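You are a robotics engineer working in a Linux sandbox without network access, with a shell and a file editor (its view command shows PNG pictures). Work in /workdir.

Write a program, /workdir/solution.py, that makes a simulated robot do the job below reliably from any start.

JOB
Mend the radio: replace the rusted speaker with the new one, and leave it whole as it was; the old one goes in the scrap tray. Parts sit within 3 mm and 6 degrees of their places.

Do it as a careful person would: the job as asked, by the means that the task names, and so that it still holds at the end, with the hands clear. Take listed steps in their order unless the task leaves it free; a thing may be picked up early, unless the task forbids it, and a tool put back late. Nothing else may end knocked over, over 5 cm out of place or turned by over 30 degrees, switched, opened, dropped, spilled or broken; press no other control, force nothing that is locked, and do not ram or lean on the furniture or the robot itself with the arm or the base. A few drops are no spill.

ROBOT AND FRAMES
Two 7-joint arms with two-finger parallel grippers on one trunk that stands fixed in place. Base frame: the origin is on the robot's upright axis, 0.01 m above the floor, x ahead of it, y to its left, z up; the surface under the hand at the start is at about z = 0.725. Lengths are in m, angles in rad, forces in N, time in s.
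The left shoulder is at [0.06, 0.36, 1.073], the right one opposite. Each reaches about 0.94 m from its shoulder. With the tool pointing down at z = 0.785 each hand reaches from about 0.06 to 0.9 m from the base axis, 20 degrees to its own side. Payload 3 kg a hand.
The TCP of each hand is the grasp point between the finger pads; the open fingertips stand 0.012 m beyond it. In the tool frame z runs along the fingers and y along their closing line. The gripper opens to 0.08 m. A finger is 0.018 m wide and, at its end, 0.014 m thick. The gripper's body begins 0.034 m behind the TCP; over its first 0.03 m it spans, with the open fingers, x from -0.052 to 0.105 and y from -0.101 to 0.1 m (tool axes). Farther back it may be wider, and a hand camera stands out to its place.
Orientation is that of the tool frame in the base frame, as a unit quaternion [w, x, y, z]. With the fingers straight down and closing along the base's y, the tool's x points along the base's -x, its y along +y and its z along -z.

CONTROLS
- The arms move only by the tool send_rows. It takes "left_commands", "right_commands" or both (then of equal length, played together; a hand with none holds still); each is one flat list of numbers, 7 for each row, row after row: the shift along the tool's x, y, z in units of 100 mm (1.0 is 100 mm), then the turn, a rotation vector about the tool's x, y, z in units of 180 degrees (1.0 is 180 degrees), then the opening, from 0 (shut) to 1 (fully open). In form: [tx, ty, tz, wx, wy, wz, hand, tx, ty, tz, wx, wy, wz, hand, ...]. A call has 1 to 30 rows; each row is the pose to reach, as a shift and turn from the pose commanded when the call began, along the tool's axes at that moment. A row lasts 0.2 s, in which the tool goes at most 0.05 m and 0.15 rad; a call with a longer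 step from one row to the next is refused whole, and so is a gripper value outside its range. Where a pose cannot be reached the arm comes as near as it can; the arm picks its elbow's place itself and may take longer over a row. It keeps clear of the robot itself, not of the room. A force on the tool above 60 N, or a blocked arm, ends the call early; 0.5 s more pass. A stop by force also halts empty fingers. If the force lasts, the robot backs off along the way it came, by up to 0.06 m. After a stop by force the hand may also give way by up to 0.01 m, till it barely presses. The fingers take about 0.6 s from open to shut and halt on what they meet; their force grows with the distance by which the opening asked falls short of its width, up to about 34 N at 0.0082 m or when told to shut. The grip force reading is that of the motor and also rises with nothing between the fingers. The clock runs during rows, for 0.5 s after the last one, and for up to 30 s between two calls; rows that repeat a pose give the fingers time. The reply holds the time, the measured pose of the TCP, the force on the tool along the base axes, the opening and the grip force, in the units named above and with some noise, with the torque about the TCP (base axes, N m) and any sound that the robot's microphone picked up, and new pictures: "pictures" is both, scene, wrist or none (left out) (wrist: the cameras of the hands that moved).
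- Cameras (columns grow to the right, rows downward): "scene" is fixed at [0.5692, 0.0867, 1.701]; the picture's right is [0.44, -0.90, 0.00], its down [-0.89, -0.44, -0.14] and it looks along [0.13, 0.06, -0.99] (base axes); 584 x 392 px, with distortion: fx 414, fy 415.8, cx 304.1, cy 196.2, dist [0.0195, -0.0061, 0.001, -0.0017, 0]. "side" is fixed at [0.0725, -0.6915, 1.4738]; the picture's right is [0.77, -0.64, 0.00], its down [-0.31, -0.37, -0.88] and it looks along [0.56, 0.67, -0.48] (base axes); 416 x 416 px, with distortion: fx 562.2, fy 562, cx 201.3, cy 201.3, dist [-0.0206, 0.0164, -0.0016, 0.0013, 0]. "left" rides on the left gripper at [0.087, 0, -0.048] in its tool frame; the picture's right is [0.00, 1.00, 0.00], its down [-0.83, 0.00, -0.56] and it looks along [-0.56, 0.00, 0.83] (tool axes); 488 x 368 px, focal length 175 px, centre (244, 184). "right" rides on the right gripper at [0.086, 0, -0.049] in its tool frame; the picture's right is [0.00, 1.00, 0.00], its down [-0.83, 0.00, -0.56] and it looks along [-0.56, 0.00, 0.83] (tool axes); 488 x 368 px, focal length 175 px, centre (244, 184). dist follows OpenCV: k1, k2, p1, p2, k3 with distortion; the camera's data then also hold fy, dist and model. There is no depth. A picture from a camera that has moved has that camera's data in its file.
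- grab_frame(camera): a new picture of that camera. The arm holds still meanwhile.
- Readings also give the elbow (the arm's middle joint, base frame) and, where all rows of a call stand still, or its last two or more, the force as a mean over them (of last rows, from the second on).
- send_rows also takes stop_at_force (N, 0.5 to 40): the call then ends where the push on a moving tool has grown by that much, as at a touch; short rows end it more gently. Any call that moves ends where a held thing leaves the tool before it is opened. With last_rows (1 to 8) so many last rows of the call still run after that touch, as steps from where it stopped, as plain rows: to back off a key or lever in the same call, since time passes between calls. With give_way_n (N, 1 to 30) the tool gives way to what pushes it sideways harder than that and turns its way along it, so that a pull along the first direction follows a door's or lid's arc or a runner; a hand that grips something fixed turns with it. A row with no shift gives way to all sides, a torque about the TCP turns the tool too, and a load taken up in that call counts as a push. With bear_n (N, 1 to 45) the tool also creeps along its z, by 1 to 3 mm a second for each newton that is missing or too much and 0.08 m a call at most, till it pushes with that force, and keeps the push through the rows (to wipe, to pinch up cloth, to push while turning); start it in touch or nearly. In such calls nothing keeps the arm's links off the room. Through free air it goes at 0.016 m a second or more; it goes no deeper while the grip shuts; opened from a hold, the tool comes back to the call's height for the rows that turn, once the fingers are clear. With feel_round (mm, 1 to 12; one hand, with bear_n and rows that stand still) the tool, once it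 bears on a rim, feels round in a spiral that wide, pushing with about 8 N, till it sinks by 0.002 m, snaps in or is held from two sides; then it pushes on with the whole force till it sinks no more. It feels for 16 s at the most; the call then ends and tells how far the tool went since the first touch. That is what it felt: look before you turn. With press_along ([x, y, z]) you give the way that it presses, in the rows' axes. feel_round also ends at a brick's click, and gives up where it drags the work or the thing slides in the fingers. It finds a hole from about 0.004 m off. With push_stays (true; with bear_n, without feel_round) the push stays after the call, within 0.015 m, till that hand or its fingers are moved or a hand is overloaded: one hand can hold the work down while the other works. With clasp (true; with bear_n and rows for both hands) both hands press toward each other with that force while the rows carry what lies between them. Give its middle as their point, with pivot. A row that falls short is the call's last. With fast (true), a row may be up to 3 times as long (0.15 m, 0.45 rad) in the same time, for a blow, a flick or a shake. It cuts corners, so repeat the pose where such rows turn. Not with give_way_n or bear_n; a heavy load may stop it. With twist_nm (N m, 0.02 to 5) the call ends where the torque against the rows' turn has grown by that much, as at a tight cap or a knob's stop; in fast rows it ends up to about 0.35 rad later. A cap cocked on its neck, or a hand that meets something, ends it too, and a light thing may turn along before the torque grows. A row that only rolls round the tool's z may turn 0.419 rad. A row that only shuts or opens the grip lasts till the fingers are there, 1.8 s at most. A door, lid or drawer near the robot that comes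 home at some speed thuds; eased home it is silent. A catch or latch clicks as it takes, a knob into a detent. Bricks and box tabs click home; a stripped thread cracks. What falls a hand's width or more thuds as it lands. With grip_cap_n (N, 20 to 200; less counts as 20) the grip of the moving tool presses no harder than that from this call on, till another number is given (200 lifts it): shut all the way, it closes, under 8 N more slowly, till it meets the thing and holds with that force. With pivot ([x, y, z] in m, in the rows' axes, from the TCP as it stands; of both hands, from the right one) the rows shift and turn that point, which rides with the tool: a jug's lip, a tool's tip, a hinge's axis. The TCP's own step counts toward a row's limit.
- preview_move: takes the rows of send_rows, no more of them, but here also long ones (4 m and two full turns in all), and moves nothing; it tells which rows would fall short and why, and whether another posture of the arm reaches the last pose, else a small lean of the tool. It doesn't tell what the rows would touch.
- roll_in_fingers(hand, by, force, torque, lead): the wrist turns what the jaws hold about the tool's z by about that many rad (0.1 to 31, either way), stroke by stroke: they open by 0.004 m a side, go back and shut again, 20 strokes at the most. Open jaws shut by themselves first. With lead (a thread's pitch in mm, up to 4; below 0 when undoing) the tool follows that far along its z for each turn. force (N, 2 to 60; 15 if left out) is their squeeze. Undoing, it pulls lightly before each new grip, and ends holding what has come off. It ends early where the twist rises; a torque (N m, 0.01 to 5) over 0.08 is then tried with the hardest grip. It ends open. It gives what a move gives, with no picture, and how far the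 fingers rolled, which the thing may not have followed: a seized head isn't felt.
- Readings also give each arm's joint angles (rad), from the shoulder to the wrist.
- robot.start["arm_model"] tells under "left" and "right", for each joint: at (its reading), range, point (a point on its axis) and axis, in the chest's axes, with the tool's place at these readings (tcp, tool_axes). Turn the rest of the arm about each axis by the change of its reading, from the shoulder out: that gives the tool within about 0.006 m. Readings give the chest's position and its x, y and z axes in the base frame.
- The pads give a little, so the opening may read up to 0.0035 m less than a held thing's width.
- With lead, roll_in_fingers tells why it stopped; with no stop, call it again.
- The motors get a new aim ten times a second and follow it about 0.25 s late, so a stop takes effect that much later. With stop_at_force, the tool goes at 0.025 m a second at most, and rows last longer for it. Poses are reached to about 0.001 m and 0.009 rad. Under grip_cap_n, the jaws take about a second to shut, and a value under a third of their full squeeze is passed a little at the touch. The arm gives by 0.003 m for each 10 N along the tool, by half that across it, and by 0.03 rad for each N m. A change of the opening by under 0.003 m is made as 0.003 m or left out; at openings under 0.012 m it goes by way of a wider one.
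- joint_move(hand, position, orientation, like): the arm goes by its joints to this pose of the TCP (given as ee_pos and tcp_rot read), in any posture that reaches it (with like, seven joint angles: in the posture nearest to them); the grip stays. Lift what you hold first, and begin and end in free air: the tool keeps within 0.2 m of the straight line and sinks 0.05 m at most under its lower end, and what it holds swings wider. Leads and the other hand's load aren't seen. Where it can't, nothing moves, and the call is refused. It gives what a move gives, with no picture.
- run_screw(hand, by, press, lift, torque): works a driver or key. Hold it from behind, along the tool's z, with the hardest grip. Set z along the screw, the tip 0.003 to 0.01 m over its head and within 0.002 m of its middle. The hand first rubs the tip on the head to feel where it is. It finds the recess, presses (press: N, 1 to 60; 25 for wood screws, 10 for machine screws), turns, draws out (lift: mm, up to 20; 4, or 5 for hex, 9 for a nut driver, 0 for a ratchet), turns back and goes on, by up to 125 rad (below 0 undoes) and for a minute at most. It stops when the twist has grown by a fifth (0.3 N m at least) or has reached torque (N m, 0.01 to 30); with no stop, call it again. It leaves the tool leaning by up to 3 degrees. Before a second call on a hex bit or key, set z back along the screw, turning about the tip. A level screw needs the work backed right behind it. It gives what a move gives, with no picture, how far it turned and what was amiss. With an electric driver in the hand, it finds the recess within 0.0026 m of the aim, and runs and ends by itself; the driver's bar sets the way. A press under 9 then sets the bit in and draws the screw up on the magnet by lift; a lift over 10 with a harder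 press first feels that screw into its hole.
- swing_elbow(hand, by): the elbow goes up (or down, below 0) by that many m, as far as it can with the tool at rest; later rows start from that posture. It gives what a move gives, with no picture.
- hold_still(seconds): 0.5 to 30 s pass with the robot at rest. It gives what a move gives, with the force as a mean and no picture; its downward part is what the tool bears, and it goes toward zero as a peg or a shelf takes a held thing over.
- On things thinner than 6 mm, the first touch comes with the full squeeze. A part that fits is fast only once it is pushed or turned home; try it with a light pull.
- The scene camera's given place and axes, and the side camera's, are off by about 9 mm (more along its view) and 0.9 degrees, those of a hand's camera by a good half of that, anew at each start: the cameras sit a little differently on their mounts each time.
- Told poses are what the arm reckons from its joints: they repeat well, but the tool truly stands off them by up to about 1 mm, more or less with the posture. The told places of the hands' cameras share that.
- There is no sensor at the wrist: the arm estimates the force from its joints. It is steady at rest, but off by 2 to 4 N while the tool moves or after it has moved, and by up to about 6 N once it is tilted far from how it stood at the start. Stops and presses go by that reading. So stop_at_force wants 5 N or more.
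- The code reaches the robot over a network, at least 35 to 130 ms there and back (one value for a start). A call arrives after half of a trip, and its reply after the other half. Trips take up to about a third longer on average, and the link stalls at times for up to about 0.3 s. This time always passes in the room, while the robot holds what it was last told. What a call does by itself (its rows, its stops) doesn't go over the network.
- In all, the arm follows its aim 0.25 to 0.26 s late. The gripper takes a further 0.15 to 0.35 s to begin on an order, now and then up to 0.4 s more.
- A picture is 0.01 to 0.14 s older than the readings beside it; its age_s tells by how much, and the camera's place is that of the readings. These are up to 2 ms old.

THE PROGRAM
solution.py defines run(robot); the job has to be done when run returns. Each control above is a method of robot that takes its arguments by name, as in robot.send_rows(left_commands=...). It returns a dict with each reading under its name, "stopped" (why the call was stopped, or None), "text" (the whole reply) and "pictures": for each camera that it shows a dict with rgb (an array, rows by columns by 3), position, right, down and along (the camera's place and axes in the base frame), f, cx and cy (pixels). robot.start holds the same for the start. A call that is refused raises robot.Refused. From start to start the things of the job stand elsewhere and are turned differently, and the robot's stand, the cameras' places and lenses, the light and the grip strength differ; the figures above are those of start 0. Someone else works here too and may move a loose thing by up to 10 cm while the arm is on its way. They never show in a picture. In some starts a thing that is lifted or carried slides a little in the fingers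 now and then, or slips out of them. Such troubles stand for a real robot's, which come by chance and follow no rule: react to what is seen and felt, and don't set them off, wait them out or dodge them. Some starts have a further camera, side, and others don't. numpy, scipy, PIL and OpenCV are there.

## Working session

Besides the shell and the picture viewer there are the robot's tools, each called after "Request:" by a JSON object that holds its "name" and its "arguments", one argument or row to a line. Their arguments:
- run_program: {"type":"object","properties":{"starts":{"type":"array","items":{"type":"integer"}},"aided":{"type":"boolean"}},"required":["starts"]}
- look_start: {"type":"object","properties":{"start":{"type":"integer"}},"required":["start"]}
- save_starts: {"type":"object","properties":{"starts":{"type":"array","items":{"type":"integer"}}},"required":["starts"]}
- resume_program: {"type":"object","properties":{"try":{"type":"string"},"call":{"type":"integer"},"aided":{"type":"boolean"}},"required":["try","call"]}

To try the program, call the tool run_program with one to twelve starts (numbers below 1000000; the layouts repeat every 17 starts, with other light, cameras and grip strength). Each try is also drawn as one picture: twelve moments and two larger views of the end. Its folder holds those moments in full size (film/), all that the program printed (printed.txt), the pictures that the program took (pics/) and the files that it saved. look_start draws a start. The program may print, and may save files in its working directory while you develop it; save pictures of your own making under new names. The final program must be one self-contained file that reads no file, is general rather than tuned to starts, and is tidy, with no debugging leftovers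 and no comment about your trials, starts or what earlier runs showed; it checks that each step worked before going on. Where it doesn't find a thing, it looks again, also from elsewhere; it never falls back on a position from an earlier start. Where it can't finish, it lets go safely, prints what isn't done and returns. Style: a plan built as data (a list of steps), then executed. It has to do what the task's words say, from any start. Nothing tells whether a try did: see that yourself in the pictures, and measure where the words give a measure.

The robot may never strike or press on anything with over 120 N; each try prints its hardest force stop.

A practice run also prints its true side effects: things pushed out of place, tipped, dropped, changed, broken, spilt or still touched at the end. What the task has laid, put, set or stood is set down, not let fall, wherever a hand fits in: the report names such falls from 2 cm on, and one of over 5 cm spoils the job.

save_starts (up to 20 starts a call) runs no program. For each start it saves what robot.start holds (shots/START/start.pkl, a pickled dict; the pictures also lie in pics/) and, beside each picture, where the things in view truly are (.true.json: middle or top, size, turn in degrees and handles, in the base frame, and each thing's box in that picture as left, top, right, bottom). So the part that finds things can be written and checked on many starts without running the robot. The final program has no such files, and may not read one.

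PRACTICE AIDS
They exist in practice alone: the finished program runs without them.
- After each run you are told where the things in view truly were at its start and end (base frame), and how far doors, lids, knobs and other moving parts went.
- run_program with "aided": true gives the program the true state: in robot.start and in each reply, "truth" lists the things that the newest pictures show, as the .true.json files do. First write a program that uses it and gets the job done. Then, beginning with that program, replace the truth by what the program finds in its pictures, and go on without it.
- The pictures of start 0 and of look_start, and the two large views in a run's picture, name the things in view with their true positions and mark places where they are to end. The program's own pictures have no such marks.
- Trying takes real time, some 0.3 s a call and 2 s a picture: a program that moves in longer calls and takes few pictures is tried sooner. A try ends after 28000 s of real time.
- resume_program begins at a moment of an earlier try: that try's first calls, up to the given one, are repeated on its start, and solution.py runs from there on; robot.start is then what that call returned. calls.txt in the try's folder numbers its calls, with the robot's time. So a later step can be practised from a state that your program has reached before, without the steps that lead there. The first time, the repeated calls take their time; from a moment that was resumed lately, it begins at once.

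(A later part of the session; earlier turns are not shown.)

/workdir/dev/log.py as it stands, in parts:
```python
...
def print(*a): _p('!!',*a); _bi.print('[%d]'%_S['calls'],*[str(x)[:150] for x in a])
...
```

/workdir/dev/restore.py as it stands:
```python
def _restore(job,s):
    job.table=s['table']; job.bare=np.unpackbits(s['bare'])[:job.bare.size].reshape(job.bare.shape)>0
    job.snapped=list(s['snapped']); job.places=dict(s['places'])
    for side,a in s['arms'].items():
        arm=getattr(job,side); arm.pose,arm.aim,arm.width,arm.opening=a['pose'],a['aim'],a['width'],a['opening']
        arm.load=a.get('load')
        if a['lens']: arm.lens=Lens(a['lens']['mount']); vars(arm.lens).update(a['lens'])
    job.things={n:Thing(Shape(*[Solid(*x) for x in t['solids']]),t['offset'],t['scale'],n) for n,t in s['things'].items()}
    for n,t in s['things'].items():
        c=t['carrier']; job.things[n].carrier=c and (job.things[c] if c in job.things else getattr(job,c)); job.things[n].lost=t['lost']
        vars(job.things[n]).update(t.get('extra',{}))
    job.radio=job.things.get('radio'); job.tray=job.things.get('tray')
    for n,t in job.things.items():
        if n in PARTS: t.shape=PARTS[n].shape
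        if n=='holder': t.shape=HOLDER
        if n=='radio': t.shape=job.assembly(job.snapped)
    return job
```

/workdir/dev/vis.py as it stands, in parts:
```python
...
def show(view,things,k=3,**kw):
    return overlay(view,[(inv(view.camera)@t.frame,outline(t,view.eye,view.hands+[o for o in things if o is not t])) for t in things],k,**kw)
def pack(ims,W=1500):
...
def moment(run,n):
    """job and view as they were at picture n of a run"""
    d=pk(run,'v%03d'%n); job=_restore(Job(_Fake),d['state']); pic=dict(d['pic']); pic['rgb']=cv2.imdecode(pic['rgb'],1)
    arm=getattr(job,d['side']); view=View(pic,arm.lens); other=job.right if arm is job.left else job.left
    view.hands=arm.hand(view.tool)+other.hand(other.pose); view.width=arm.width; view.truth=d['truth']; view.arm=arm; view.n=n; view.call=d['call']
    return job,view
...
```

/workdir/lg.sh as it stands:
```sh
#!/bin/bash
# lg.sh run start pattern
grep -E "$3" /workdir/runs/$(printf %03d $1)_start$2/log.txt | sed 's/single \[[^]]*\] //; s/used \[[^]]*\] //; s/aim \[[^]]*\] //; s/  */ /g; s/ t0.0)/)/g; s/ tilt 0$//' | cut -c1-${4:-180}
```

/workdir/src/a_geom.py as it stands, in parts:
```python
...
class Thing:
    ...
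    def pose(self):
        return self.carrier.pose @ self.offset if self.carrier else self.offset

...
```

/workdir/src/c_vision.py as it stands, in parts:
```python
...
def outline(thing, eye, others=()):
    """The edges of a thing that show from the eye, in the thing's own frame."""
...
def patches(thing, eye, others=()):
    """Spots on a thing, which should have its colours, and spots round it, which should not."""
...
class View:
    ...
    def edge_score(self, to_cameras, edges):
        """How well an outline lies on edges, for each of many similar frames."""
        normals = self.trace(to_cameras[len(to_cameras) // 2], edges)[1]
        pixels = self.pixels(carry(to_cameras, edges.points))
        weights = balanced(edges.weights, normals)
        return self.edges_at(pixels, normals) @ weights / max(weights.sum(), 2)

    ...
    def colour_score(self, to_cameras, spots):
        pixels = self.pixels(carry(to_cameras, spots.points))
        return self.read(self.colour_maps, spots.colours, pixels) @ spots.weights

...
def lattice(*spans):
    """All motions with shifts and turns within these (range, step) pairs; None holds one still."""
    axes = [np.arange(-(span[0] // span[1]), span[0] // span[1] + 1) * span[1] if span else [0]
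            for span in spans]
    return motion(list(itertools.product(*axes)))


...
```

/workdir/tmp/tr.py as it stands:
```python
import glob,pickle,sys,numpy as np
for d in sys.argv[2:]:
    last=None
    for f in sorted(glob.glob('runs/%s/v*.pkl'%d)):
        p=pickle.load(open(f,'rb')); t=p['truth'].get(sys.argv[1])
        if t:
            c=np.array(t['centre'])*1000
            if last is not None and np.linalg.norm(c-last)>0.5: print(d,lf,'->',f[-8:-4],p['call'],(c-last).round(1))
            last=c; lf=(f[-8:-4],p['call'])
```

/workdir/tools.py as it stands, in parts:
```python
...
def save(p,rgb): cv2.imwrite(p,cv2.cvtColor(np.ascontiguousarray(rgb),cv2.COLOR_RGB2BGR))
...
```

```bash
cd /workdir/dev && cat sv2.py | head -40; cat vis.py | head -50; sed -n '1,290p' ../src/c_vision.py
```

```text
from vis import *
ims=[]
for a in sys.argv[2:]:
    r,s,n=a.split(':'); raw=n.endswith('r'); job,view=moment((int(r),int(s)),int(n.strip('r')))
    ims.append(show(view,[] if raw else job.others(),int(sys.argv[1]),crop=False))
save('/workdir/tmp/a.png',pack(ims,2000))
import sys; sys.path.insert(0,'/workdir')
from tools import *
for f in sorted(glob.glob('/workdir/src/[a-z]_*.py')): exec(compile(open(f).read(),f,'exec'))
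exec(open('/workdir/dev/restore.py').read())
np.set_printoptions(precision=2,suppress=True,linewidth=190)
def overlay(view,items,k=3,crop=True,gamma=0.75,pad=12):
    """items: (to_camera, outline)"""
    im=(255*np.clip(view.rgb/230.,0,1)**gamma).astype(np.uint8); im=up(im,k); allp=[]
    for fr,e in items:
        if not len(e.points): continue
        px,n=view.trace(fr,e); gap,cl=view.nearest_edges(px,n,2); allp.append(px[view.inside(px)])
        for p,g,c,w in zip(px,gap,cl,e.weights):
            col=(255,0,255) if c<0.3 else (0,255,0) if abs(g)<0.4 else (255,255,0) if abs(g)<0.9 else (255,0,0)
            q=((p+0.5)*k-0.5)*16
            if np.abs(q).max()<1e6: cv2.circle(im,(int(q[0]),int(q[1])),22 if w==1 else 14,col,-1,cv2.LINE_AA,4)
    if crop and allp and len(np.concatenate(allp)):
        a=np.concatenate(allp); lo=np.maximum(a.min(0)-pad,0)*k; hi=(a.max(0)+pad)*k
        im=im[int(lo[1]):int(hi[1]),int(lo[0]):int(hi[0])]
    return flip(im)
def show(view,things,k=3,**kw):
    return overlay(view,[(inv(view.camera)@t.frame,outline(t,view.eye,view.hands+[o for o in things if o is not t])) for t in things],k,**kw)
def pack(ims,W=1500):
    rows=[];cur=[];w=0
    for i in ims:
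        if w+i.shape[1]>W and cur: rows.append(cur);cur=[];w=0
        cur.append(i);w+=i.shape[1]+4
    rows.append(cur)
    H=sum(max(i.shape[0] for i in r)+4 for r in rows); Wm=max(sum(i.shape[1]+4 for i in r) for r in rows)
    G=np.zeros((H,Wm,3),np.uint8);y=0
    for r in rows:
        x=0
        for i in r: G[y:y+i.shape[0],x:x+i.shape[1]]=i; x+=i.shape[1]+4
        y+=max(i.shape[0] for i in r)+4
    return G
class _Fake: start=start(0)
def moment(run,n):
    """job and view as they were at picture n of a run"""
    d=pk(run,'v%03d'%n); job=_restore(Job(_Fake),d['state']); pic=dict(d['pic']); pic['rgb']=cv2.imdecode(pic['rgb'],1)
    arm=getattr(job,d['side']); view=View(pic,arm.lens); other=job.right if arm is job.left else job.left
    view.hands=arm.hand(view.tool)+other.hand(other.pose); view.width=arm.width; view.truth=d['truth']; view.arm=arm; view.n=n; view.call=d['call']
    return job,view
def nviews(run): return len(glob.glob(rundir(run)+'/v*.pkl'))
restore=_restore
# ---------------------------------------------------------------- vision

Outline = namedtuple('Outline', 'points tangents weights')
Patches = namedtuple('Patches', 'points colours weights')

# Hue and its tolerance, range of saturation, range of brightness; the fingers count as white.
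COLOURS = {
    'table': (206, 26, (0.19, 0.52), (0.25, 0.9)),
    'blue': (222, 25, (0.5, 1), (0.15, 1)),
    'orange': (18, 12, (0.45, 1), (0.55, 2)),
    'red': (0, 13, (0.55, 1), (0.2, 0.9)),
    'rust': (23, 11.5, (0.3, 0.9), (0.12, 0.75)),
    'brass': (44, 16, (0.22, 0.8), (0.2, 2)),
    'shaded brass': (95, 70, (0.16, 1), (0.1, 2)),
    'green': (130, 38, (0.3, 1), (0.1, 1)),
    'silver': (0, 180, (0, 0.2), (0.55, 2)),
    'shaded silver': (0, 180, (0, 0.27), (0.33, 2)),
    'grey': (0, 180, (0, 0.17), (0.12, 0.75)),
    'black': (0, 180, (0, 0.35), (0, 0.45)),
    'any': (0, 180, (0, 1), (0, 2)),
}
LAYER = {colour: layer for layer, colour in enumerate(COLOURS)}


def outline(thing, eye, others=()):
    """The edges of a thing that show from the eye, in the thing's own frame."""
    shape, frame = thing.shape, thing.frame
    sight = unit(carry(inv(frame), eye[None]) - shape.corner)
    shows_a, shows_b = ((face * sight).sum(1) > 0 for face in (shape.face_a, shape.face_b))
    outward = shape.face_a + shape.face_b
    across = unit(np.cross(shape.tangent, sight))
    across *= np.sign((across * outward).sum(1, keepdims=True) + 1e-9)
    bulge = np.where((shows_a & shows_b)[:, None], unit(outward), across)
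    points = shape.corner + shape.bevel * (bulge - outward)

    distance = norm(carry(frame, shape.corner) - eye, axis=1)
    (reach_a, colour_a, axis_a), (reach_b, colour_b, axis_b) = (
        cast(eye, unit(carry(frame, shape.corner + side * across) - eye), [thing, *others])
        for side in (-0.04, 0.04))
    crease = (axis_a != axis_b) | (np.abs(reach_a - reach_b) > 1.5)
    weights = np.where(colour_a != colour_b, 1.0, 0.4 * crease)
    keep = (shows_a | shows_b) & (np.minimum(reach_a, reach_b) > distance - 0.8) & (weights > 0)
    keep &= ~shape.sheet | (outward[:, 2] * frame[2, 2] > 0)
    return Outline(points[keep], shape.tangent[keep], weights[keep])


def patches(thing, eye, others=()):
    """Spots on a thing, which should have its colours, and spots round it, which should not."""
    shape = thing.shape
    spots = np.random.default_rng(0).uniform(shape.low - [7, 7, 0], shape.high + [7, 7, 0], (200, 3))
    sight = carry(thing.frame, spots) - eye
    reach, colours, _ = cast(eye, unit(sight), [thing])
    on = colours != 'table'
    reach, colours = np.where(on, reach, norm(sight, axis=1)), np.where(on, colours, shape.colour)
    shown = reach < cast(eye, unit(sight), others)[0] + 1
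    weights = np.where(on, 1 / max((on & shown).sum(), 1), -0.5 / max((~on & shown).sum(), 1))
    points = carry(inv(thing.frame), eye + reach[:, None] * unit(sight))
    return Patches(points[shown], [LAYER[colour] for colour in colours[shown]], weights[shown])


def balanced(weights, normals):
    """Weights under which a long thing's ends count nearly as much as its sides."""
    alike = ((normals @ (normals.T * weights @ normals)) * normals).sum(1)
    return weights / np.sqrt(alike + 4)


def told_pose(picture):
    pose = np.eye(4)
    pose[:3] = np.transpose([picture[key] for key in ('right', 'down', 'along', 'position')])
    return motion(steps_of(pose) * [1000, 1000, 1000, 1, 1, 1])


class Lens:
    """A hand camera: its told place on the tool, how far it is off that, and its white."""

    def __init__(self, mount):
        self.mount, self.error, self.white = mount, np.eye(4), np.full(3, 200.0)


class View:
    """One picture of a hand camera."""

    def __init__(self, picture, lens, hands=()):
        self.lens, self.hands, self.told = lens, list(hands), told_pose(picture)
        self.focal, self.centre = picture['f'], np.array([picture['cx'], picture['cy']]) - 0.5
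        self.rgb = cv2.GaussianBlur(np.float32(picture['rgb'] * (200 / lens.white)), (0, 0), 0.6)

    @property
    def camera(self):
        return self.told @ self.lens.error

    @property
    def tool(self):
        return self.told @ inv(self.lens.mount)

    @property
    def eye(self):
        return self.camera[:3, 3]

    def pixels(self, points):
        """Where points of the camera's frame lie in the picture."""
        return self.centre + self.focal * points[..., :2] / np.maximum(points[..., 2:], 1)

    def project(self, points):
        return self.pixels(carry(inv(self.camera), points))

    def inside(self, pixels, margin=3):
        size = np.array(self.rgb.shape[1::-1])
        return ((pixels > margin) & (pixels < size - 1 - margin)).all(-1)

    def trace(self, to_camera, edges):
        """The pixels of an outline and its normals there."""
        pixels = self.pixels(carry(to_camera, edges.points))
        along = unit(self.pixels(carry(to_camera, edges.points + 0.1 * edges.tangents)) - pixels)
        return pixels, along[..., ::-1] * [1, -1]

    def read(self, maps, layers, pixels):
        """Values of a stack of maps at pixels; outside the picture, those of its border."""
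        column, row = np.moveaxis(np.clip(pixels + 0.5, 0, np.array(maps.shape[:0:-1]) - 1), -1, 0)
        return maps[layers, row.astype(int), column.astype(int)]

    @property
    @lru_cache(maxsize=4)
    def edge_maps(self):
        """For eight directions: how much each pixel looks like an edge with that normal."""
        soft = cv2.GaussianBlur(self.rgb, (0, 0), 0.68)
        down, right = np.gradient(soft, axis=(0, 1))
        slopes = np.array([norm(np.cos(a) * right + np.sin(a) * down, axis=2)
                           for a in np.arange(8) * np.pi / 8])
        clear = np.maximum(slopes - 1.5 * np.roll(slopes, 4, 0), 0)
        return np.array([cv2.GaussianBlur(layer / (layer + 5), (0, 0), 0.8) for layer in clear])

    def edges_at(self, pixels, normals):
        layers = np.round(np.arctan2(normals[..., 1], normals[..., 0]) * 8 / np.pi).astype(int) % 8
        return self.read(self.edge_maps, layers, pixels)

    def edge_score(self, to_cameras, edges):
        """How well an outline lies on edges, for each of many similar frames."""
        normals = self.trace(to_cameras[len(to_cameras) // 2], edges)[1]
        pixels = self.pixels(carry(to_cameras, edges.points))
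        weights = balanced(edges.weights, normals)
        return self.edges_at(pixels, normals) @ weights / max(weights.sum(), 2)

    @property
    @lru_cache(maxsize=5)
    def colour_maps(self):
        """For each colour: 1 where it shows, 0 where another does, a little where nothing does."""
        hue, saturation, value = cv2.split(cv2.cvtColor(self.rgb / 200, cv2.COLOR_RGB2HSV))
        maps = np.float32([(np.abs(wrap(hue - middle)) <= tolerance) & (pale <= saturation)
                           & (saturation <= rich) & (dark <= value) & (value <= bright)
                           for middle, tolerance, (pale, rich), (dark, bright) in COLOURS.values()])
        maps[[LAYER['black'], LAYER['shaded silver']]] *= 1 - maps[LAYER['table']]
        hidden = np.ones(hue.shape, np.uint8)
        hidden[1:-1, 1:-1] = 0
        for piece in self.hands[:3]:
            for solid in piece.shape.solids:
                corners = self.project(carry(piece.frame, corners_of(solid)))
                cv2.fillConvexPoly(hidden, cv2.convexHull(corners.astype(np.int32)), 1)
        maps[:, hidden > 0] = 0.3
        return maps

    def colour_at(self, colour, points):
        return self.read(self.colour_maps, LAYER[colour], self.project(points))

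    def colour_score(self, to_cameras, spots):
        pixels = self.pixels(carry(to_cameras, spots.points))
        return self.read(self.colour_maps, spots.colours, pixels) @ spots.weights

    def nearest_edges(self, pixels, normals, reach):
        """How far along each normal the picture has an edge, and how clear that edge is."""
        if not len(pixels):
            return np.zeros((2, 0))
        offsets = np.arange(-reach - 1.25, reach + 1.3, 0.5)
        profile = 0
        for aside in (-1, 0, 1):
            start = pixels + aside * normals[:, ::-1] * [1, -1]
            spots = (start[:, None] + offsets[:, None] * normals[:, None]).astype(np.float32)
            profile += cv2.remap(self.rgb, spots, None, cv2.INTER_CUBIC) / 3
        slope = norm(profile[:, 2:] - profile[:, :-2], axis=2)
        before, here, after = slope[:, :-2], slope[:, 1:-1], slope[:, 2:]
        places = offsets[2:-2] + 0.25 * (after - before) / np.maximum(2 * here - before - after, 1e-6)
        peak = (here >= before) & (here > after)
        merit = peak * np.sqrt(here) * np.exp(-0.5 * (offsets[2:-2] / (0.6 * reach)) ** 2)
        best = np.arange(len(pixels)), merit.argmax(1)
        clarity = peak[best] * np.clip((here[best] - 4) / 12, 0, 1) * self.inside(pixels)
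        return np.where(peak[best], places[best], 0), clarity


def fit(sightings, to_cameras, spread, reaches=(3, 2.5, 2, 2, 1.5, 1.5)):
    """Parameters that lay outlines on the pictures' edges, and each outline's share that fits.

    sightings are (view, outline) pairs; to_cameras(parameters) gives the frame of each outline
    in its camera; spread tells how far from zero each parameter is likely to be.
    """
    spread = np.asarray(spread, float)
    free = np.flatnonzero(spread)
    values = np.zeros(len(spread))
    nudges = 1e-3 * np.diag(spread)[free]
    for reach in reaches:
        frames = zip(to_cameras(values), *(to_cameras(values + nudge) for nudge in nudges))
        slopes, gaps, weights, shares = [], [], [], []
        for (view, edges), (frame, *nudged) in zip(sightings, frames):
            pixels, normals = view.trace(frame, edges)
            gap, clarity = view.nearest_edges(pixels, normals, reach)
            shifted = view.pixels(carry(np.array(nudged), edges.points))
            slopes.append(1e3 * ((shifted - pixels) * normals).sum(2).T)
            gaps.append(gap)
            weights.append(clarity * edges.weights)
            shown = balanced(edges.weights * view.inside(pixels), normals)
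            shares.append(shown * clarity @ (np.abs(gap) < 1.2) / max(shown.sum(), 2.5))
        slope, gap, weight = map(np.concatenate, (slopes, gaps, weights))
        step = np.zeros(len(free))
        for _ in range(4):
            trust = weight / (1 + ((gap - slope @ step) / (0.5 * reach)) ** 2) ** 2
            step = np.linalg.solve(slope.T * trust @ slope + np.eye(len(free)),
                                   slope.T @ (trust * gap) - values[free] / spread[free])
        values[free] += step * spread[free]
    return values, shares


def lattice(*spans):
    """All motions with shifts and turns within these (range, step) pairs; None holds one still."""
    axes = [np.arange(-(span[0] // span[1]), span[0] // span[1] + 1) * span[1] if span else [0]
            for span in spans]
    return motion(list(itertools.product(*axes)))


def in_batches(function, items):
    return np.concatenate([function(some) for some in np.array_split(items, len(items) // 2000 + 1)])


def finger_outline(width):
    points = np.concatenate([np.linspace(a, b, 12) for a, b in FINGER_EDGES]) + [0, width / 2, 0]
    tangents = np.repeat([unit(np.subtract(b, a)) for a, b in FINGER_EDGES], 12, 0)
    both = [np.concatenate([values, values * [1, -1, 1]]) for values in (points, tangents)]
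    return Outline(*both, np.ones(2 * len(points)))


def scores(view, thing, others, poses):
    """How well a thing would match the picture at each of many poses near its own."""
    frames = inv(view.camera) @ poses @ inv(thing.pose) @ thing.frame
    edges, spots = outline(thing, view.eye, others), patches(thing, view.eye, others)
    edges = Outline(*(values[::len(values) // 150 + 1] for values in edges))
    return view.edge_score(frames, edges) + 0.6 * view.colour_score(frames, spots)


Match = namedtuple('Match', 'pose edges colours sighting')


def refine(view, thing, others, pivot, spread, earlier=()):
    """Fits a thing's pose, turning it about the pivot, and tells how well it then matches."""
    sighting = view, outline(thing, view.eye, others)
    sightings = [sighting, *earlier]

    def to_cameras(steps):
        frame = pivot @ motion(steps) @ inv(pivot) @ thing.frame
        return [inv(seen.camera) @ frame for seen, _ in sightings]

    steps, shares = fit(sightings, to_cameras, spread)
    colours = view.colour_score(to_cameras(steps)[0], patches(thing, view.eye, others))
    return Match(pivot @ motion(steps) @ inv(pivot) @ thing.pose, shares[0], colours, sighting)


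def match(view, thing, others, pivot, motions, spread, tries=1):
    """The best match of a thing among these motions about the pivot, refined."""
    poses = pivot @ motions @ inv(pivot) @ thing.pose
    merit, found = scores(view, thing, others, poses), []
    for _ in range(tries):
        best = merit.argmax()
        found.append(refine(view, thing.moved_to(poses[best]), others, pivot @ motions[best], spread))
        merit[norm(poses[:, :3, 3] - poses[best, :3, 3], axis=1) < 3.1] = -1
    return max(found, key=quality)


def quality(found):
    return found.edges + found.colours


def believable(found):
    return found.edges > 0.33 and quality(found) > 0.9


def mistaken(view, thing, others):
    """Tells whether what was taken for the upright ring lacks its collar, as a speaker does."""
    if thing.shape is not RING or tilt_of(thing.pose) > 20:
        return False
    collar = Thing(COLLAR, thing.pose, thing.scale)
    return refine(view, collar, others, thing.pose, (0.5, 0.5, 0, 0, 0, 0)).edges < 0.7
```

```bash
cd /workdir/dev && cat > t11.py <<'E'
from vis import *
ims=[]
for n in (72,73,96):
    job,view=moment((54,233),n); t=job.things['battery']
    ims.append(show(view,[t],4,pad=25))
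    others=job.others(t)+view.hands
    poses=t.pose@lattice(None,(12,1),None,None,None,None)
    frames = inv(view.camera) @ poses @ inv(t.pose) @ t.frame
    e,s=outline(t,view.eye,others),patches(t,view.eye,others)
    print(n,(100*view.edge_score(frames,e)).astype(int)); print('  ',(100*view.colour_score(frames,s)).astype(int))
save('/workdir/tmp/a.png',pack(ims,2000))
E
python3 t11.py
```

```text
72 [23 23 23 24 23 24 26 27 29 31 33 36 38 39 43 43 44 45 46 44 46 45 42 38 37]
   [76 75 77 78 79 80 78 79 80 84 85 85 85 86 87 93 91 89 90 89 88 86 86 83 81]
73 [19 19 19 20 21 23 25 27 28 28 32 36 35 28 28 31 34 37 40 43 43 39 34 33 32]
   [82 84 86 88 89 89 89 92 92 94 91 91 90 88 86 86 86 85 85 84 83 84 80 79 76]
96 [22 23 24 24 25 27 28 30 32 35 40 41 43 45 44 44 46 45 46 46 46 44 40 37 35]
   [75 77 77 77 78 78 80 82 83 83 83 83 85 91 93 91 88 88 88 86 86 86 82 81 77]
```

View /workdir/tmp/a.png

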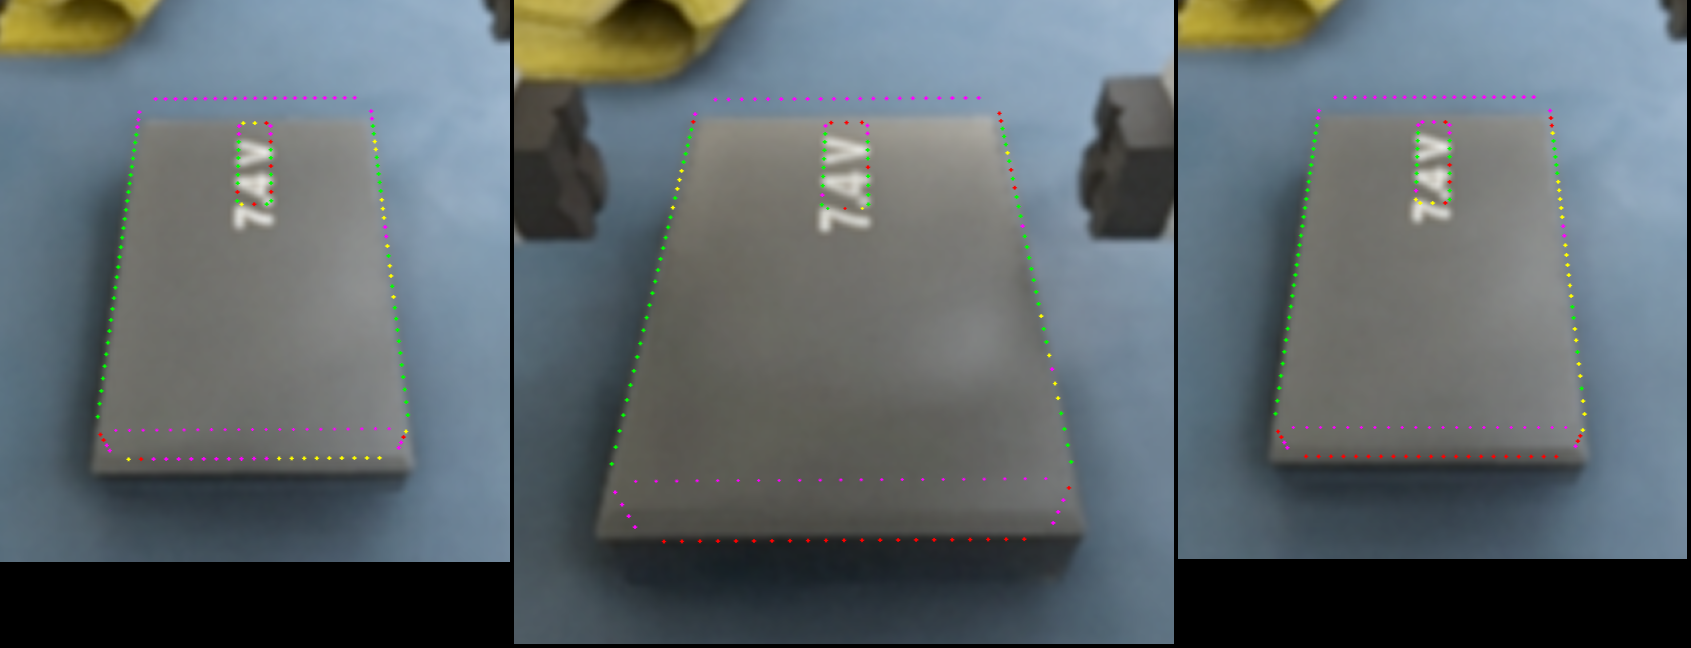

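```bash
cd /workdir && cat > dev/errs.py <<'E'
import re,glob,sys,collections,numpy as np
tot=collections.Counter(); 
for f in sorted(sum([glob.glob('/workdir/runs/%s_start*/log.txt'%p) for p in sys.argv[1:]],[])):
    out=[]
    for l in open(f):
        m=re.search(r'(track|held) v(\d+) (\D+?) (True|wide).*TRUE d\[([^\]]*)\]',l)
        if m:
            d=np.array(m[5].split(),float); tot[m[1],m[3]]+=1
            if np.hypot(*d[:2])>2.3: out.append('%s%s %s %.0f,%.0f'%(m[1][0],m[2],m[3][:7],*d[:2]))
    if out: print(f.split('/')[-2],'; '.join(out[:7]))
print(sum(tot.values()))
E
python3 dev/errs.py '04[4-9]' '05*'
```

```text
044_start117 t2 chassis -1,2
045_start126 t2 clip -0,-3
047_start117 t4 radio 1,2
048_start204 t9 radio 114,13; t10 radio 114,13; t11 radio 114,13
048_start205 t9 radio 118,65; t10 radio 118,65; t11 radio 118,64
048_start206 t9 radio 114,36; t10 radio 114,35; t11 radio 114,35; t26 clip 64,-129; t30 chassis -2,1
048_start207 t9 radio 122,38; t10 radio 122,38; t11 radio 122,38; t26 clip -2,-2; t28 battery 1,5
048_start208 t9 radio 124,71; t10 radio 124,71; t11 radio 124,71; t28 battery 0,-3; t52 ring -30,-12; h55 board 3,-1
048_start209 t9 radio 122,92; t10 radio 122,92; t11 radio 122,92; t25 battery 0,2
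048_start210 t9 radio 159,103; t10 radio 159,103; t11 radio 159,103
048_start211 t9 radio 128,114; t10 radio 128,114; t11 radio 128,114
048_start213 t9 radio 124,58; t10 radio 124,58; t11 radio 124,58; t36 battery 2,2
048_start214 t9 radio 129,94; t10 radio 129,94; t11 radio 129,94
048_start215 t9 radio 136,135; t10 radio 136,135; t11 radio 136,135; t26 clip 0,-3; t31 can 5,-0; t68 clip 2,14
049_start208 t9 radio 123,71; t10 radio 123,71; t11 radio 123,71; t28 battery 0,-3; t65 battery -1,-3
049_start209 t9 radio 122,94; t10 radio 122,94; t11 radio 122,94; t25 battery -0,3
049_start211 t9 radio 129,113; t10 radio 129,113; t11 radio 129,113; t28 battery 1,-3
049_start212 t9 radio 115,48; t10 radio 115,48; t11 radio 115,48
049_start216 t9 radio 122,97; t10 radio 122,97; t11 radio 122,97
049_start217 t9 radio 129,94; t10 radio 129,94; t11 radio 129,94
053_start218 t9 radio 125,91; t10 radio 125,91; t11 radio 125,91; t28 battery 1,2; t64 chassis 0,-4
053_start219 t9 radio 123,62; t10 radio 123,61; t11 radio 123,61
053_start220 t9 radio 123,117; t10 radio 123,117; t11 radio 122,117; t60 chassis 0,-4
053_start221 t9 radio 113,11; t10 radio 113,11; t11 radio 113,11; t26 clip -1,-4
053_start222 t9 radio 118,65; t10 radio 118,65; t11 radio 118,65; t28 battery 3,7
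053_start223 t9 radio 115,34; t10 radio 115,34; t11 radio 115,34; t28 battery 0,4
053_start224 t9 radio 123,36; t10 radio 123,35; t11 radio 123,35
053_start225 t9 radio 123,74; t10 radio 123,74; t11 radio 123,74; t28 battery 2,5
054_start226 t9 radio 123,96; t10 radio 123,96; t11 radio 123,96
054_start227 t9 radio 158,104; t10 radio 158,104; t11 radio 158,104; t28 battery 0,4
054_start228 t9 radio 127,113; t10 radio 127,113; t11 radio 127,113; t31 battery -0,2
054_start229 t15 radio 1,2; t9 radio 118,51; t10 radio 118,51; t11 radio 117,51; t27 chassis 0,2; t28 radio 1,2; t30 can 1,2
054_start230 t17 new spe 2,2; t9 radio 123,59; t10 radio 123,59; t11 radio 123,59; t28 battery 1,11; t75 battery -1,-6
054_start231 t9 radio 131,92; t10 radio 131,92; t11 radio 131,92; t26 clip 1,-2
054_start232 t9 radio 136,134; t10 radio 136,134; t11 radio 135,134; h46 new spe 2,-1
054_start233 t9 radio 122,96; t10 radio 122,96; t11 radio 122,96; t28 battery 0,4; t68 battery -0,4; t71 battery 0,-7; t72 battery 0,-7
2194
```

```bash
cd /workdir && a=$(grep -n "STEP radio to holder" runs/054_start229/log.txt | cut -d: -f1); sed -n "$a,+62p" runs/054_start229/log.txt | sed 's/single \[[^]]*\] //; s/aim \[[^]]*\] //; s/  */ /g; s/ t0.0)/)/g; s/ tilt 0$//' | grep -E "held|lower|track" | cut -c1-200; ./lg.sh 54 229 ' radio \(|track v(9|10|11) |TABLE'; python3 tmp/tr.py 'radio housing' 054_start229 | head -4; grep -h "lower_into radio" runs/05[34]*/log.txt runs/049*/log.txt | sed 's/  */ /g' | cut -c1-120
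```

```text
 466 track v96 radio True (680.3 113.8 743.5 y-7.4) joint [-0.13 -0.2 -0.14] e0.39 c0.48 e0.75 c0.67 TRUE d[ 0.9 1.8 -0. ] yaw-0.4
 474 held v98 radio wide [-0.75 -0.06 0.28] used [-0.75 0.09 -0.06 -0.04 0.21 0.47] e0.63 c0.28 e0.62 c0.27 TRUE d[0. 1. 0.9] yaw-0.1
 480 !! lower_into radio False touch at [-0.12 -0.1 6.08 -0.03 0.03 -0.2 ]
 482 held v99 radio wide [-0.01 -0.06 0.4 ] used [-0.09 0. -0.07 -0. 0.21 0.1 ] e0.63 c0.21 e0.63 c0.21 TRUE d[0.5 1.3 0.6] yaw-1.0 tilt 1
 486 !! lower_into radio False touch at [-0.38 0.03 5.44 0.67 0.06 -0.3 ]
 488 let_go radio (675.8 112.3 743.5 y-6.9) held at [-0.08 0.27 -0.09 0.44 -0.04 -0.14] push -3.6
 492 track v100 radio True (676.9 112.5 743.5 y-6.9) joint [1.07 0.4 0.02] e0.65 c0.50 e0.65 c0.46 TRUE d[ 1. 1.6 -0. ] yaw-0.9
 494 track v101 radio True (676.9 112.5 743.5 y-6.8) joint [-0.01 -0.03 0.08] e0.77 c0.68 e0.77 c0.68 TRUE d[ 0.9 1.6 -0. ] yaw-0.8
 502 held v103 radio wide [-0.56 -0.19 0.23] used [-0.55 0.13 -0.18 0.01 0.18 0.74] e0.63 c0.22 e0.60 c0.24 TRUE d[0.3 1.2 0.2] yaw-0.7
 506 !! lower_into radio False touch at [-0.23 0.34 6.57 0.01 0.18 -0.15]
 508 held v104 radio wide [0.01 0.03 0.14] used [-0.02 -0.03 -0. -0.02 0.07 0.06] e0.62 c0.23 e0.62 c0.23 TRUE d[0.2 1.3 0.3] yaw-1.1 tilt 1
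 514 !! lower_into radio False touch at [-0.19 0.37 6.22 0.08 0. -0.21]
 516 let_go radio (676.4 112.2 743.5 y-6.9) held at [-0.12 0.21 0.03 0.33 -0.06 -0.21] push -3.9
 520 track v105 radio True (677.5 112.0 743.5 y-6.6) joint [ 1.09 -0.03 0.28] e0.64 c0.61 e0.69 c0.58 TRUE d[ 1.3 1.1 -0. ] yaw-0.6
 522 track v106 radio True (677.5 112.0 743.5 y-6.6) joint [0.07 0.04 0.04] e0.78 c0.69 e0.78 c0.69 TRUE d[ 1.3 1.1 -0. ] yaw-0.6
 530 held v108 radio wide [-0.58 0.05 0.12] used [-0.56 0.09 0.04 -0.02 0.08 0.84] e0.60 c0.21 e0.62 c0.22 TRUE d[ 0.5 1.5 -0.1] yaw-0.1
 534 lower_into radio True touch at [-0.27 -1.14 0.66 -0.14 -0.12 -0.09]
 534 let_go radio (793.3 161.3 751.5 y-6.9) held at [-0.27 -0.14 0.66 -0.14 -0.12 -0.09] push -1.4
 539 track v109 radio True (793.9 162.3 751.5 y-6.8) joint [0.39 1.14 0.08] e0.76 c0.82 e0.84 c0.82 TRUE d[ 0.9 2.4 -0. ] yaw+0.2
 17 TABLE 743.5 (655.1 240.2 905.5 y-0.0 t0.1) [0.743]
 25 radio (793.4 161.2 751.5 y-6.7) s 1.0012 lens [ 3.22 2.65 7.43 -0.58 -0.6 0.15] TRUE d[1.3 2.4 0. ] yaw+0.3
 41 let_go radio (676.1 112.0 743.5 y-6.7) held at [-0.29 0. 0.1 0. 0.1 -0.32] push -2.9
 53 radio (676.4 111.9 743.5 y-7.6) s 0.9996 lens [ 3.83 2.84 7.46 -0.5 -0.84 0.28] TRUE d[ 1.1 1.9 -0. ] yaw-0.6
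 53 track v9 radio True (793.5 161.0 751.5 y-6.9) joint [ 0.15 -0.25 -0.14] e0.57 c0.67 e0.79 c0.66 TRUE d[117.6 51. 8. ] yaw+0.1
 53 track v10 radio True (793.4 161.2 751.5 y-6.9) joint [-0.13 0.26 -0.04] e0.82 c0.82 e0.81 c0.82 TRUE d[117.5 51.3 8. ] yaw+0.1
 53 track v11 radio True (793.3 161.3 751.5 y-6.9) joint [-0.07 0.01 -0.01] e0.80 c0.80 e0.80 c0.80 TRUE d[117.4 51.3 8. ] yaw+0.1
 488 let_go radio (675.8 112.3 743.5 y-6.9) held at [-0.08 0.27 -0.09 0.44 -0.04 -0.14] push -3.6
 516 let_go radio (676.4 112.2 743.5 y-6.9) held at [-0.12 0.21 0.03 0.33 -0.06 -0.21] push -3.9
 534 let_go radio (793.3 161.3 751.5 y-6.9) held at [-0.27 -0.14 0.66 -0.14 -0.12 -0.09] push -1.4
054_start229 ('v016', 36) -> v017 45 [-116.  -49.   -8.]
054_start229 ('v022', 55) -> v023 81 [2. 0. 0.]
054_start229 ('v024', 83) -> v025 113 [1. 0. 0.]
054_start229 ('v038', 194) -> v039 199 [0. 1. 0.]
 420 lower_into radio True touch at [ 0.53 -0.11 0.85 0.21 -0.02 -0.06]
 431 lower_into radio True touch at [-0.53 -0.51 -0.24 0.25 0.09 0.02]
 393 lower_into radio True touch at [0.38 0.23 0.67 0.09 0.02 0.26]
 392 lower_into radio True touch at [ 0.01 -0.22 -0.08 -0.03 0.03 0.01]
 378 lower_into radio True touch at [ 0. -0.5 -0.06 -0.15 0.03 0.13]
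 391 !! lower_into radio False touch at [ 0.68 -0.88 2.8 -1.23 -0.03 -0.21]
 402 !! lower_into radio False touch at [ 0.22 -0.81 2.35 -0.92 0. 0.01]
 421 lower_into radio True touch at [-0.12 0.58 0.06 0.3 -0.14 -0.08]
 412 lower_into radio True touch at [-0.61 -0.3 0.2 -0.03 0.07 -0.06]
 424 lower_into radio True touch at [-0.13 -0.52 0.61 0.18 -0.23 -0.28]
 391 lower_into radio True touch at [ 0.18 -0.88 0.28 0.14 -0.24 -0.11]
 471 lower_into radio True touch at [ 0.35 -0.16 0.19 0.33 -0.2 -0.18]
 480 !! lower_into radio False touch at [-0.12 -0.1 6.08 -0.03 0.03 -0.2 ]
 486 !! lower_into radio False touch at [-0.38 0.03 5.44 0.67 0.06 -0.3 ]
 506 !! lower_into radio False touch at [-0.23 0.34 6.57 0.01 0.18 -0.15]
 514 !! lower_into radio False touch at [-0.19 0.37 6.22 0.08 0. -0.21]
 534 lower_into radio True touch at [-0.27 -1.14 0.66 -0.14 -0.12 -0.09]
 463 lower_into radio True touch at [-0.07 -0.46 0.07 -0.01 -0.01 -0.11]
 385 lower_into radio True touch at [-0.05 -0.16 0.43 0.05 -0.11 0.04]
 430 lower_into radio True touch at [ 0.63 -0.31 0.7 0.22 0.03 -0.08]
 526 lower_into radio True touch at [-0.1 -0.74 1.02 0.13 0.02 0. ]
 434 !! lower_into radio False touch at [-0.16 0.19 1.93 -0.29 -0. 0.1 ]
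 440 !! lower_into radio False touch at [ 0.33 -0.78 4.44 -1.25 -0.11 -0.31]
 460 !! lower_into radio False touch at [ 0.32 -0.77 3.61 -1.23 0.1 -0.13]
 469 lower_into radio True touch at [ 0.61 0.57 0.88 0.24 -0.02 -0.05]
 435 lower_into radio True touch at [-0.01 0.35 0.49 0.04 0.12 0.05]
 380 lower_into radio True touch at [ 0.27 -0.65 0.68 0.13 -0.08 0.24]
 366 !! lower_into radio False touch at [-0.1 -1.12 3.97 -1.38 0.09 -0.34]
 371 lower_into radio True touch at [-0.08 -0.68 0.04 0.15 -0.13 -0.19]
 409 lower_into radio True touch at [ 0.16 -0.09 1.01 0.06 0.19 -0.15]
 393 lower_into radio True touch at [-0.37 -0.62 0.33 0. 0.11 -0.13]
```

```bash
cd /workdir && cat > dev/fits.py <<'E'
import re,glob,sys,collections,numpy as np
seq=collections.defaultdict(list)
for f in sorted(sum([glob.glob('/workdir/runs/%s_start*/log.txt'%p) for p in sys.argv[1:]],[])):
    c=collections.defaultdict(str)
    for l in open(f):
        m=re.search(r'lower_into (\D+?) (True|False)',l)
        if m: c[m[1]]+=m[2][0]
    for k,v in c.items(): seq[k].append(v)
for k,v in seq.items(): print(k,dict(collections.Counter(v)))
E
python3 dev/fits.py '04[0-9]' '05*'; a=$(grep -n "STEP put in ring" runs/054_start230/log.txt | cut -d: -f1); sed -n "$((a-3)),+42p" runs/054_start230/log.txt | sed 's/single \[[^]]*\] //; s/aim \[[^]]*\] //; s/  */ /g; s/ t0.0)/)/g; s/ tilt 0$//' | grep -E "held v|lower|track.*new" | cut -c1-200
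```

```text
new speaker {'T': 34, 'FFT': 1}
ring {'T': 27, 'FT': 6, 'FFFT': 1}
board {'T': 31, 'FFT': 1}
can {'T': 32}
chassis {'T': 31, 'FT': 1}
battery {'T': 32}
clip {'T': 32}
radio {'T': 25, 'FFT': 3, 'FT': 2, 'FFFT': 1, 'FFFFT': 1}
 241 track v47 new speaker True (691.2 56.6 744.0 y-8.0) joint [ 0.39 -0.13 0. ] e0.49 c0.20 e0.99 c0.20 TRUE d[-0.8 0.6 0.2] yaw+0.0
 251 held v50 ring wide [-1.5 0.85 -2.03] used [-0.02 0.22 -0.08 -0. -0.05 -0. ] e0.89 c0.71 e0.89 c0.69 TRUE d[-1. 0.4 0.5] yaw+0.0
 258 !! lower_into ring False touch at [ 0.36 -0.2 8.23 0. -0.05 -0.25]
 260 held v51 ring wide [-2.16 1.22 -1.49] used [ 0. 0.03 -0.06 0. -0.03 0. ] e0.89 c0.71 e0.80 c0.71 TRUE d[-0.6 0.2 0.5] yaw+0.0
 260 track v51 new speaker True (692.3 56.2 744.0 y-7.6) joint [-0.16 0.01 -0. ] e0.80 c0.53 e0.82 c0.51 TRUE d[-0.7 0.2 0.2] yaw+0.0
 272 !! lower_into ring False touch at [ 0.68 -0.18 7.99 -0.01 0.03 -0.18]
 288 held v55 ring wide [-1.36 0.95 -1.76] used [ 0.1 0.09 -0. -0. -0.04 -0. ] e0.90 c0.68 e0.88 c0.69 TRUE d[-1.5 0.5 0.8] yaw+0.0
 288 track v55 new speaker True (693.1 55.9 744.0 y-7.3) joint [ 0.15 -0.02 -0. ] e0.81 c0.57 e0.81 c0.57 TRUE d[ 0.1 -0.1 0.2] yaw+0.0
 300 !! lower_into ring False touch at [ 0.89 0.13 8.85 -0. -0.04 -0.07]
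 302 held v56 ring wide [-1.4 0.93 -1.6 ] used [ 0.08 0.07 -0.02 -0. -0.04 -0. ] e0.88 c0.63 e0.86 c0.65 TRUE d[-1. -0. 0.1] yaw+0.0
 302 track v56 new speaker True (694.3 55.8 744.0 y-6.9) joint [-0.06 0.19 -0. ] e0.82 c0.54 e0.82 c0.51 TRUE d[ 0.3 -0.2 0.2] yaw+0.0
 305 lower_into ring True touch at [-0.56 -0.16 0.07 0.12 -0.19 0.1 ]
 323 held v60 board wide [-0.86 0.56 0.47] used [-0.64 -0.06 0.34 0. 0.11 0.08] e0.78 c0.75 e0.77 c0.79 TRUE d[ 0.6 0.1 -0.9] yaw-0.3
```

```bash
cd /workdir && python3 - <<'E'
import glob,re,numpy as np
for f in sorted(glob.glob('runs/05[34]_*/moves.txt')+glob.glob('runs/04[89]_*/moves.txt')):
    J={'left':[],'right':[]}
    for l in open(f):
        p=l.split(); 
        try: J[p[1]].append(list(map(float,p[-3:])))
        except: pass
    print(f.split('/')[1],*['%s j0 %.1f..%.1f j1<%.1f j2 %.1f..%.1f sum %.1f'%(k[0],a[:,0].min(),a[:,0].max(),a[:,1].max(),a[:,2].min(),a[:,2].max(),(abs(a[:,0])+abs(a[:,2])).max()) for k in J for a in [np.array(J[k])]])
E
```

```text
048_start204 l j0 -1.0..0.6 j1<1.3 j2 -0.1..1.0 sum 1.9 r j0 -0.5..0.4 j1<1.2 j2 -0.1..0.7 sum 0.9
048_start205 l j0 -1.1..0.6 j1<1.3 j2 -0.1..1.0 sum 2.0 r j0 -0.5..0.4 j1<1.2 j2 -0.1..0.7 sum 1.0
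048_start206 l j0 -1.0..0.7 j1<1.2 j2 -0.3..0.9 sum 1.8 r j0 -0.5..0.4 j1<1.3 j2 -0.1..0.7 sum 0.9
048_start207 l j0 -0.9..0.8 j1<1.3 j2 -0.3..0.9 sum 1.6 r j0 -0.4..0.5 j1<1.1 j2 -0.2..0.6 sum 0.8
048_start208 l j0 -1.1..0.6 j1<1.3 j2 -0.1..1.0 sum 2.1 r j0 -0.5..0.4 j1<1.1 j2 -0.1..0.7 sum 0.9
048_start209 l j0 -1.1..0.6 j1<1.3 j2 -0.2..1.0 sum 1.9 r j0 -0.4..0.5 j1<1.1 j2 -0.2..0.7 sum 0.8
048_start210 l j0 -1.2..0.6 j1<1.3 j2 -0.1..1.0 sum 2.1 r j0 -0.5..0.5 j1<1.2 j2 -0.1..0.7 sum 1.0
048_start211 l j0 -1.1..0.6 j1<1.2 j2 -0.2..0.9 sum 1.9 r j0 0.0..0.7 j1<1.2 j2 -0.5..0.3 sum 1.0
048_start212 l j0 -0.2..0.7 j1<1.0 j2 -0.1..0.2 sum 0.8 r j0 0.2..0.2 j1<0.2 j2 -0.4..-0.4 sum 0.6
048_start213 l j0 -1.0..0.8 j1<1.2 j2 -0.3..0.9 sum 1.8 r j0 -0.3..0.6 j1<1.1 j2 -0.3..0.5 sum 0.7
048_start214 l j0 -1.2..0.6 j1<1.2 j2 -0.2..1.0 sum 2.0 r j0 -0.4..0.5 j1<1.1 j2 -0.2..0.6 sum 0.8
048_start215 l j0 -1.3..0.7 j1<1.3 j2 -0.1..1.1 sum 2.2 r j0 -0.4..0.5 j1<1.2 j2 -0.1..0.6 sum 0.9
049_start208 l j0 -1.1..0.6 j1<1.3 j2 -0.1..1.0 sum 2.0 r j0 -0.5..0.4 j1<1.1 j2 -0.1..0.7 sum 1.0
049_start209 l j0 -1.2..0.6 j1<1.3 j2 -0.2..1.0 sum 2.1 r j0 -0.4..0.5 j1<1.1 j2 -0.2..0.7 sum 0.9
049_start211 l j0 -1.1..0.6 j1<1.2 j2 -0.3..0.9 sum 1.9 r j0 0.0..0.7 j1<1.2 j2 -0.5..0.3 sum 1.0
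049_start212 l j0 -1.1..0.7 j1<1.2 j2 -0.1..1.0 sum 2.0 r j0 -0.4..0.6 j1<1.1 j2 -0.4..0.6 sum 0.8
049_start216 l j0 -1.2..0.6 j1<1.3 j2 -0.1..1.0 sum 2.1 r j0 -0.3..0.5 j1<1.1 j2 -0.3..0.6 sum 0.8
049_start217 l j0 -1.0..0.6 j1<1.2 j2 -0.3..0.9 sum 1.8 r j0 -0.1..0.9 j1<1.4 j2 -0.5..0.4 sum 1.1
053_start218 l j0 -1.2..0.7 j1<1.2 j2 -0.2..1.0 sum 2.1 r j0 -0.5..0.4 j1<1.1 j2 -0.1..0.7 sum 0.9
053_start219 l j0 -1.1..0.7 j1<1.2 j2 -0.3..0.9 sum 1.9 r j0 -0.3..0.5 j1<1.1 j2 -0.2..0.6 sum 0.8
053_start220 l j0 -1.4..0.7 j1<1.2 j2 -0.2..1.0 sum 2.3 r j0 -0.1..0.6 j1<1.1 j2 -0.3..0.5 sum 0.8
053_start221 l j0 -1.0..0.6 j1<1.3 j2 -0.1..1.0 sum 1.9 r j0 -0.7..0.3 j1<1.2 j2 0.3..0.8 sum 1.2
053_start222 l j0 -1.1..0.6 j1<1.2 j2 -0.2..1.0 sum 2.0 r j0 -0.4..0.4 j1<1.1 j2 -0.2..0.7 sum 0.9
053_start223 l j0 -0.8..0.7 j1<1.2 j2 -0.3..0.7 sum 1.4 r j0 -0.3..0.7 j1<1.3 j2 -0.2..0.6 sum 0.7
053_start224 l j0 -1.0..0.8 j1<1.3 j2 -0.2..0.9 sum 1.8 r j0 -0.5..0.5 j1<1.2 j2 -0.1..0.8 sum 1.1
053_start225 l j0 -1.1..0.6 j1<1.3 j2 -0.1..1.0 sum 2.1 r j0 -0.4..0.5 j1<1.1 j2 -0.2..0.6 sum 0.8
054_start226 l j0 -1.2..0.6 j1<1.2 j2 -0.1..1.0 sum 2.1 r j0 -0.6..0.4 j1<1.2 j2 -0.1..0.8 sum 1.2
054_start227 l j0 -1.2..0.8 j1<1.3 j2 -0.1..1.1 sum 2.2 r j0 -0.5..1.1 j1<1.7 j2 -1.5..0.8 sum 2.6
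054_start228 l j0 -1.0..0.6 j1<1.3 j2 -0.3..0.9 sum 1.8 r j0 -0.3..0.5 j1<1.2 j2 -0.1..0.5 sum 0.7
054_start229 l j0 -1.1..0.7 j1<1.2 j2 -0.1..1.0 sum 2.0 r j0 -0.4..0.6 j1<1.1 j2 -0.4..0.7 sum 1.0
054_start230 l j0 -1.0..0.8 j1<1.2 j2 -0.3..0.9 sum 1.7 r j0 -0.3..0.8 j1<1.1 j2 -0.3..0.6 sum 1.1
054_start231 l j0 -1.3..0.6 j1<1.3 j2 -0.1..1.0 sum 2.2 r j0 -0.3..0.5 j1<1.1 j2 -0.3..0.6 sum 0.8
054_start232 l j0 -1.3..0.8 j1<1.2 j2 -0.2..1.0 sum 2.2 r j0 -0.4..0.4 j1<1.2 j2 -0.1..0.6 sum 0.8
054_start233 l j0 -1.2..0.6 j1<1.3 j2 -0.1..1.0 sum 2.1 r j0 -0.1..0.6 j1<1.1 j2 -0.4..0.5 sum 0.8
```

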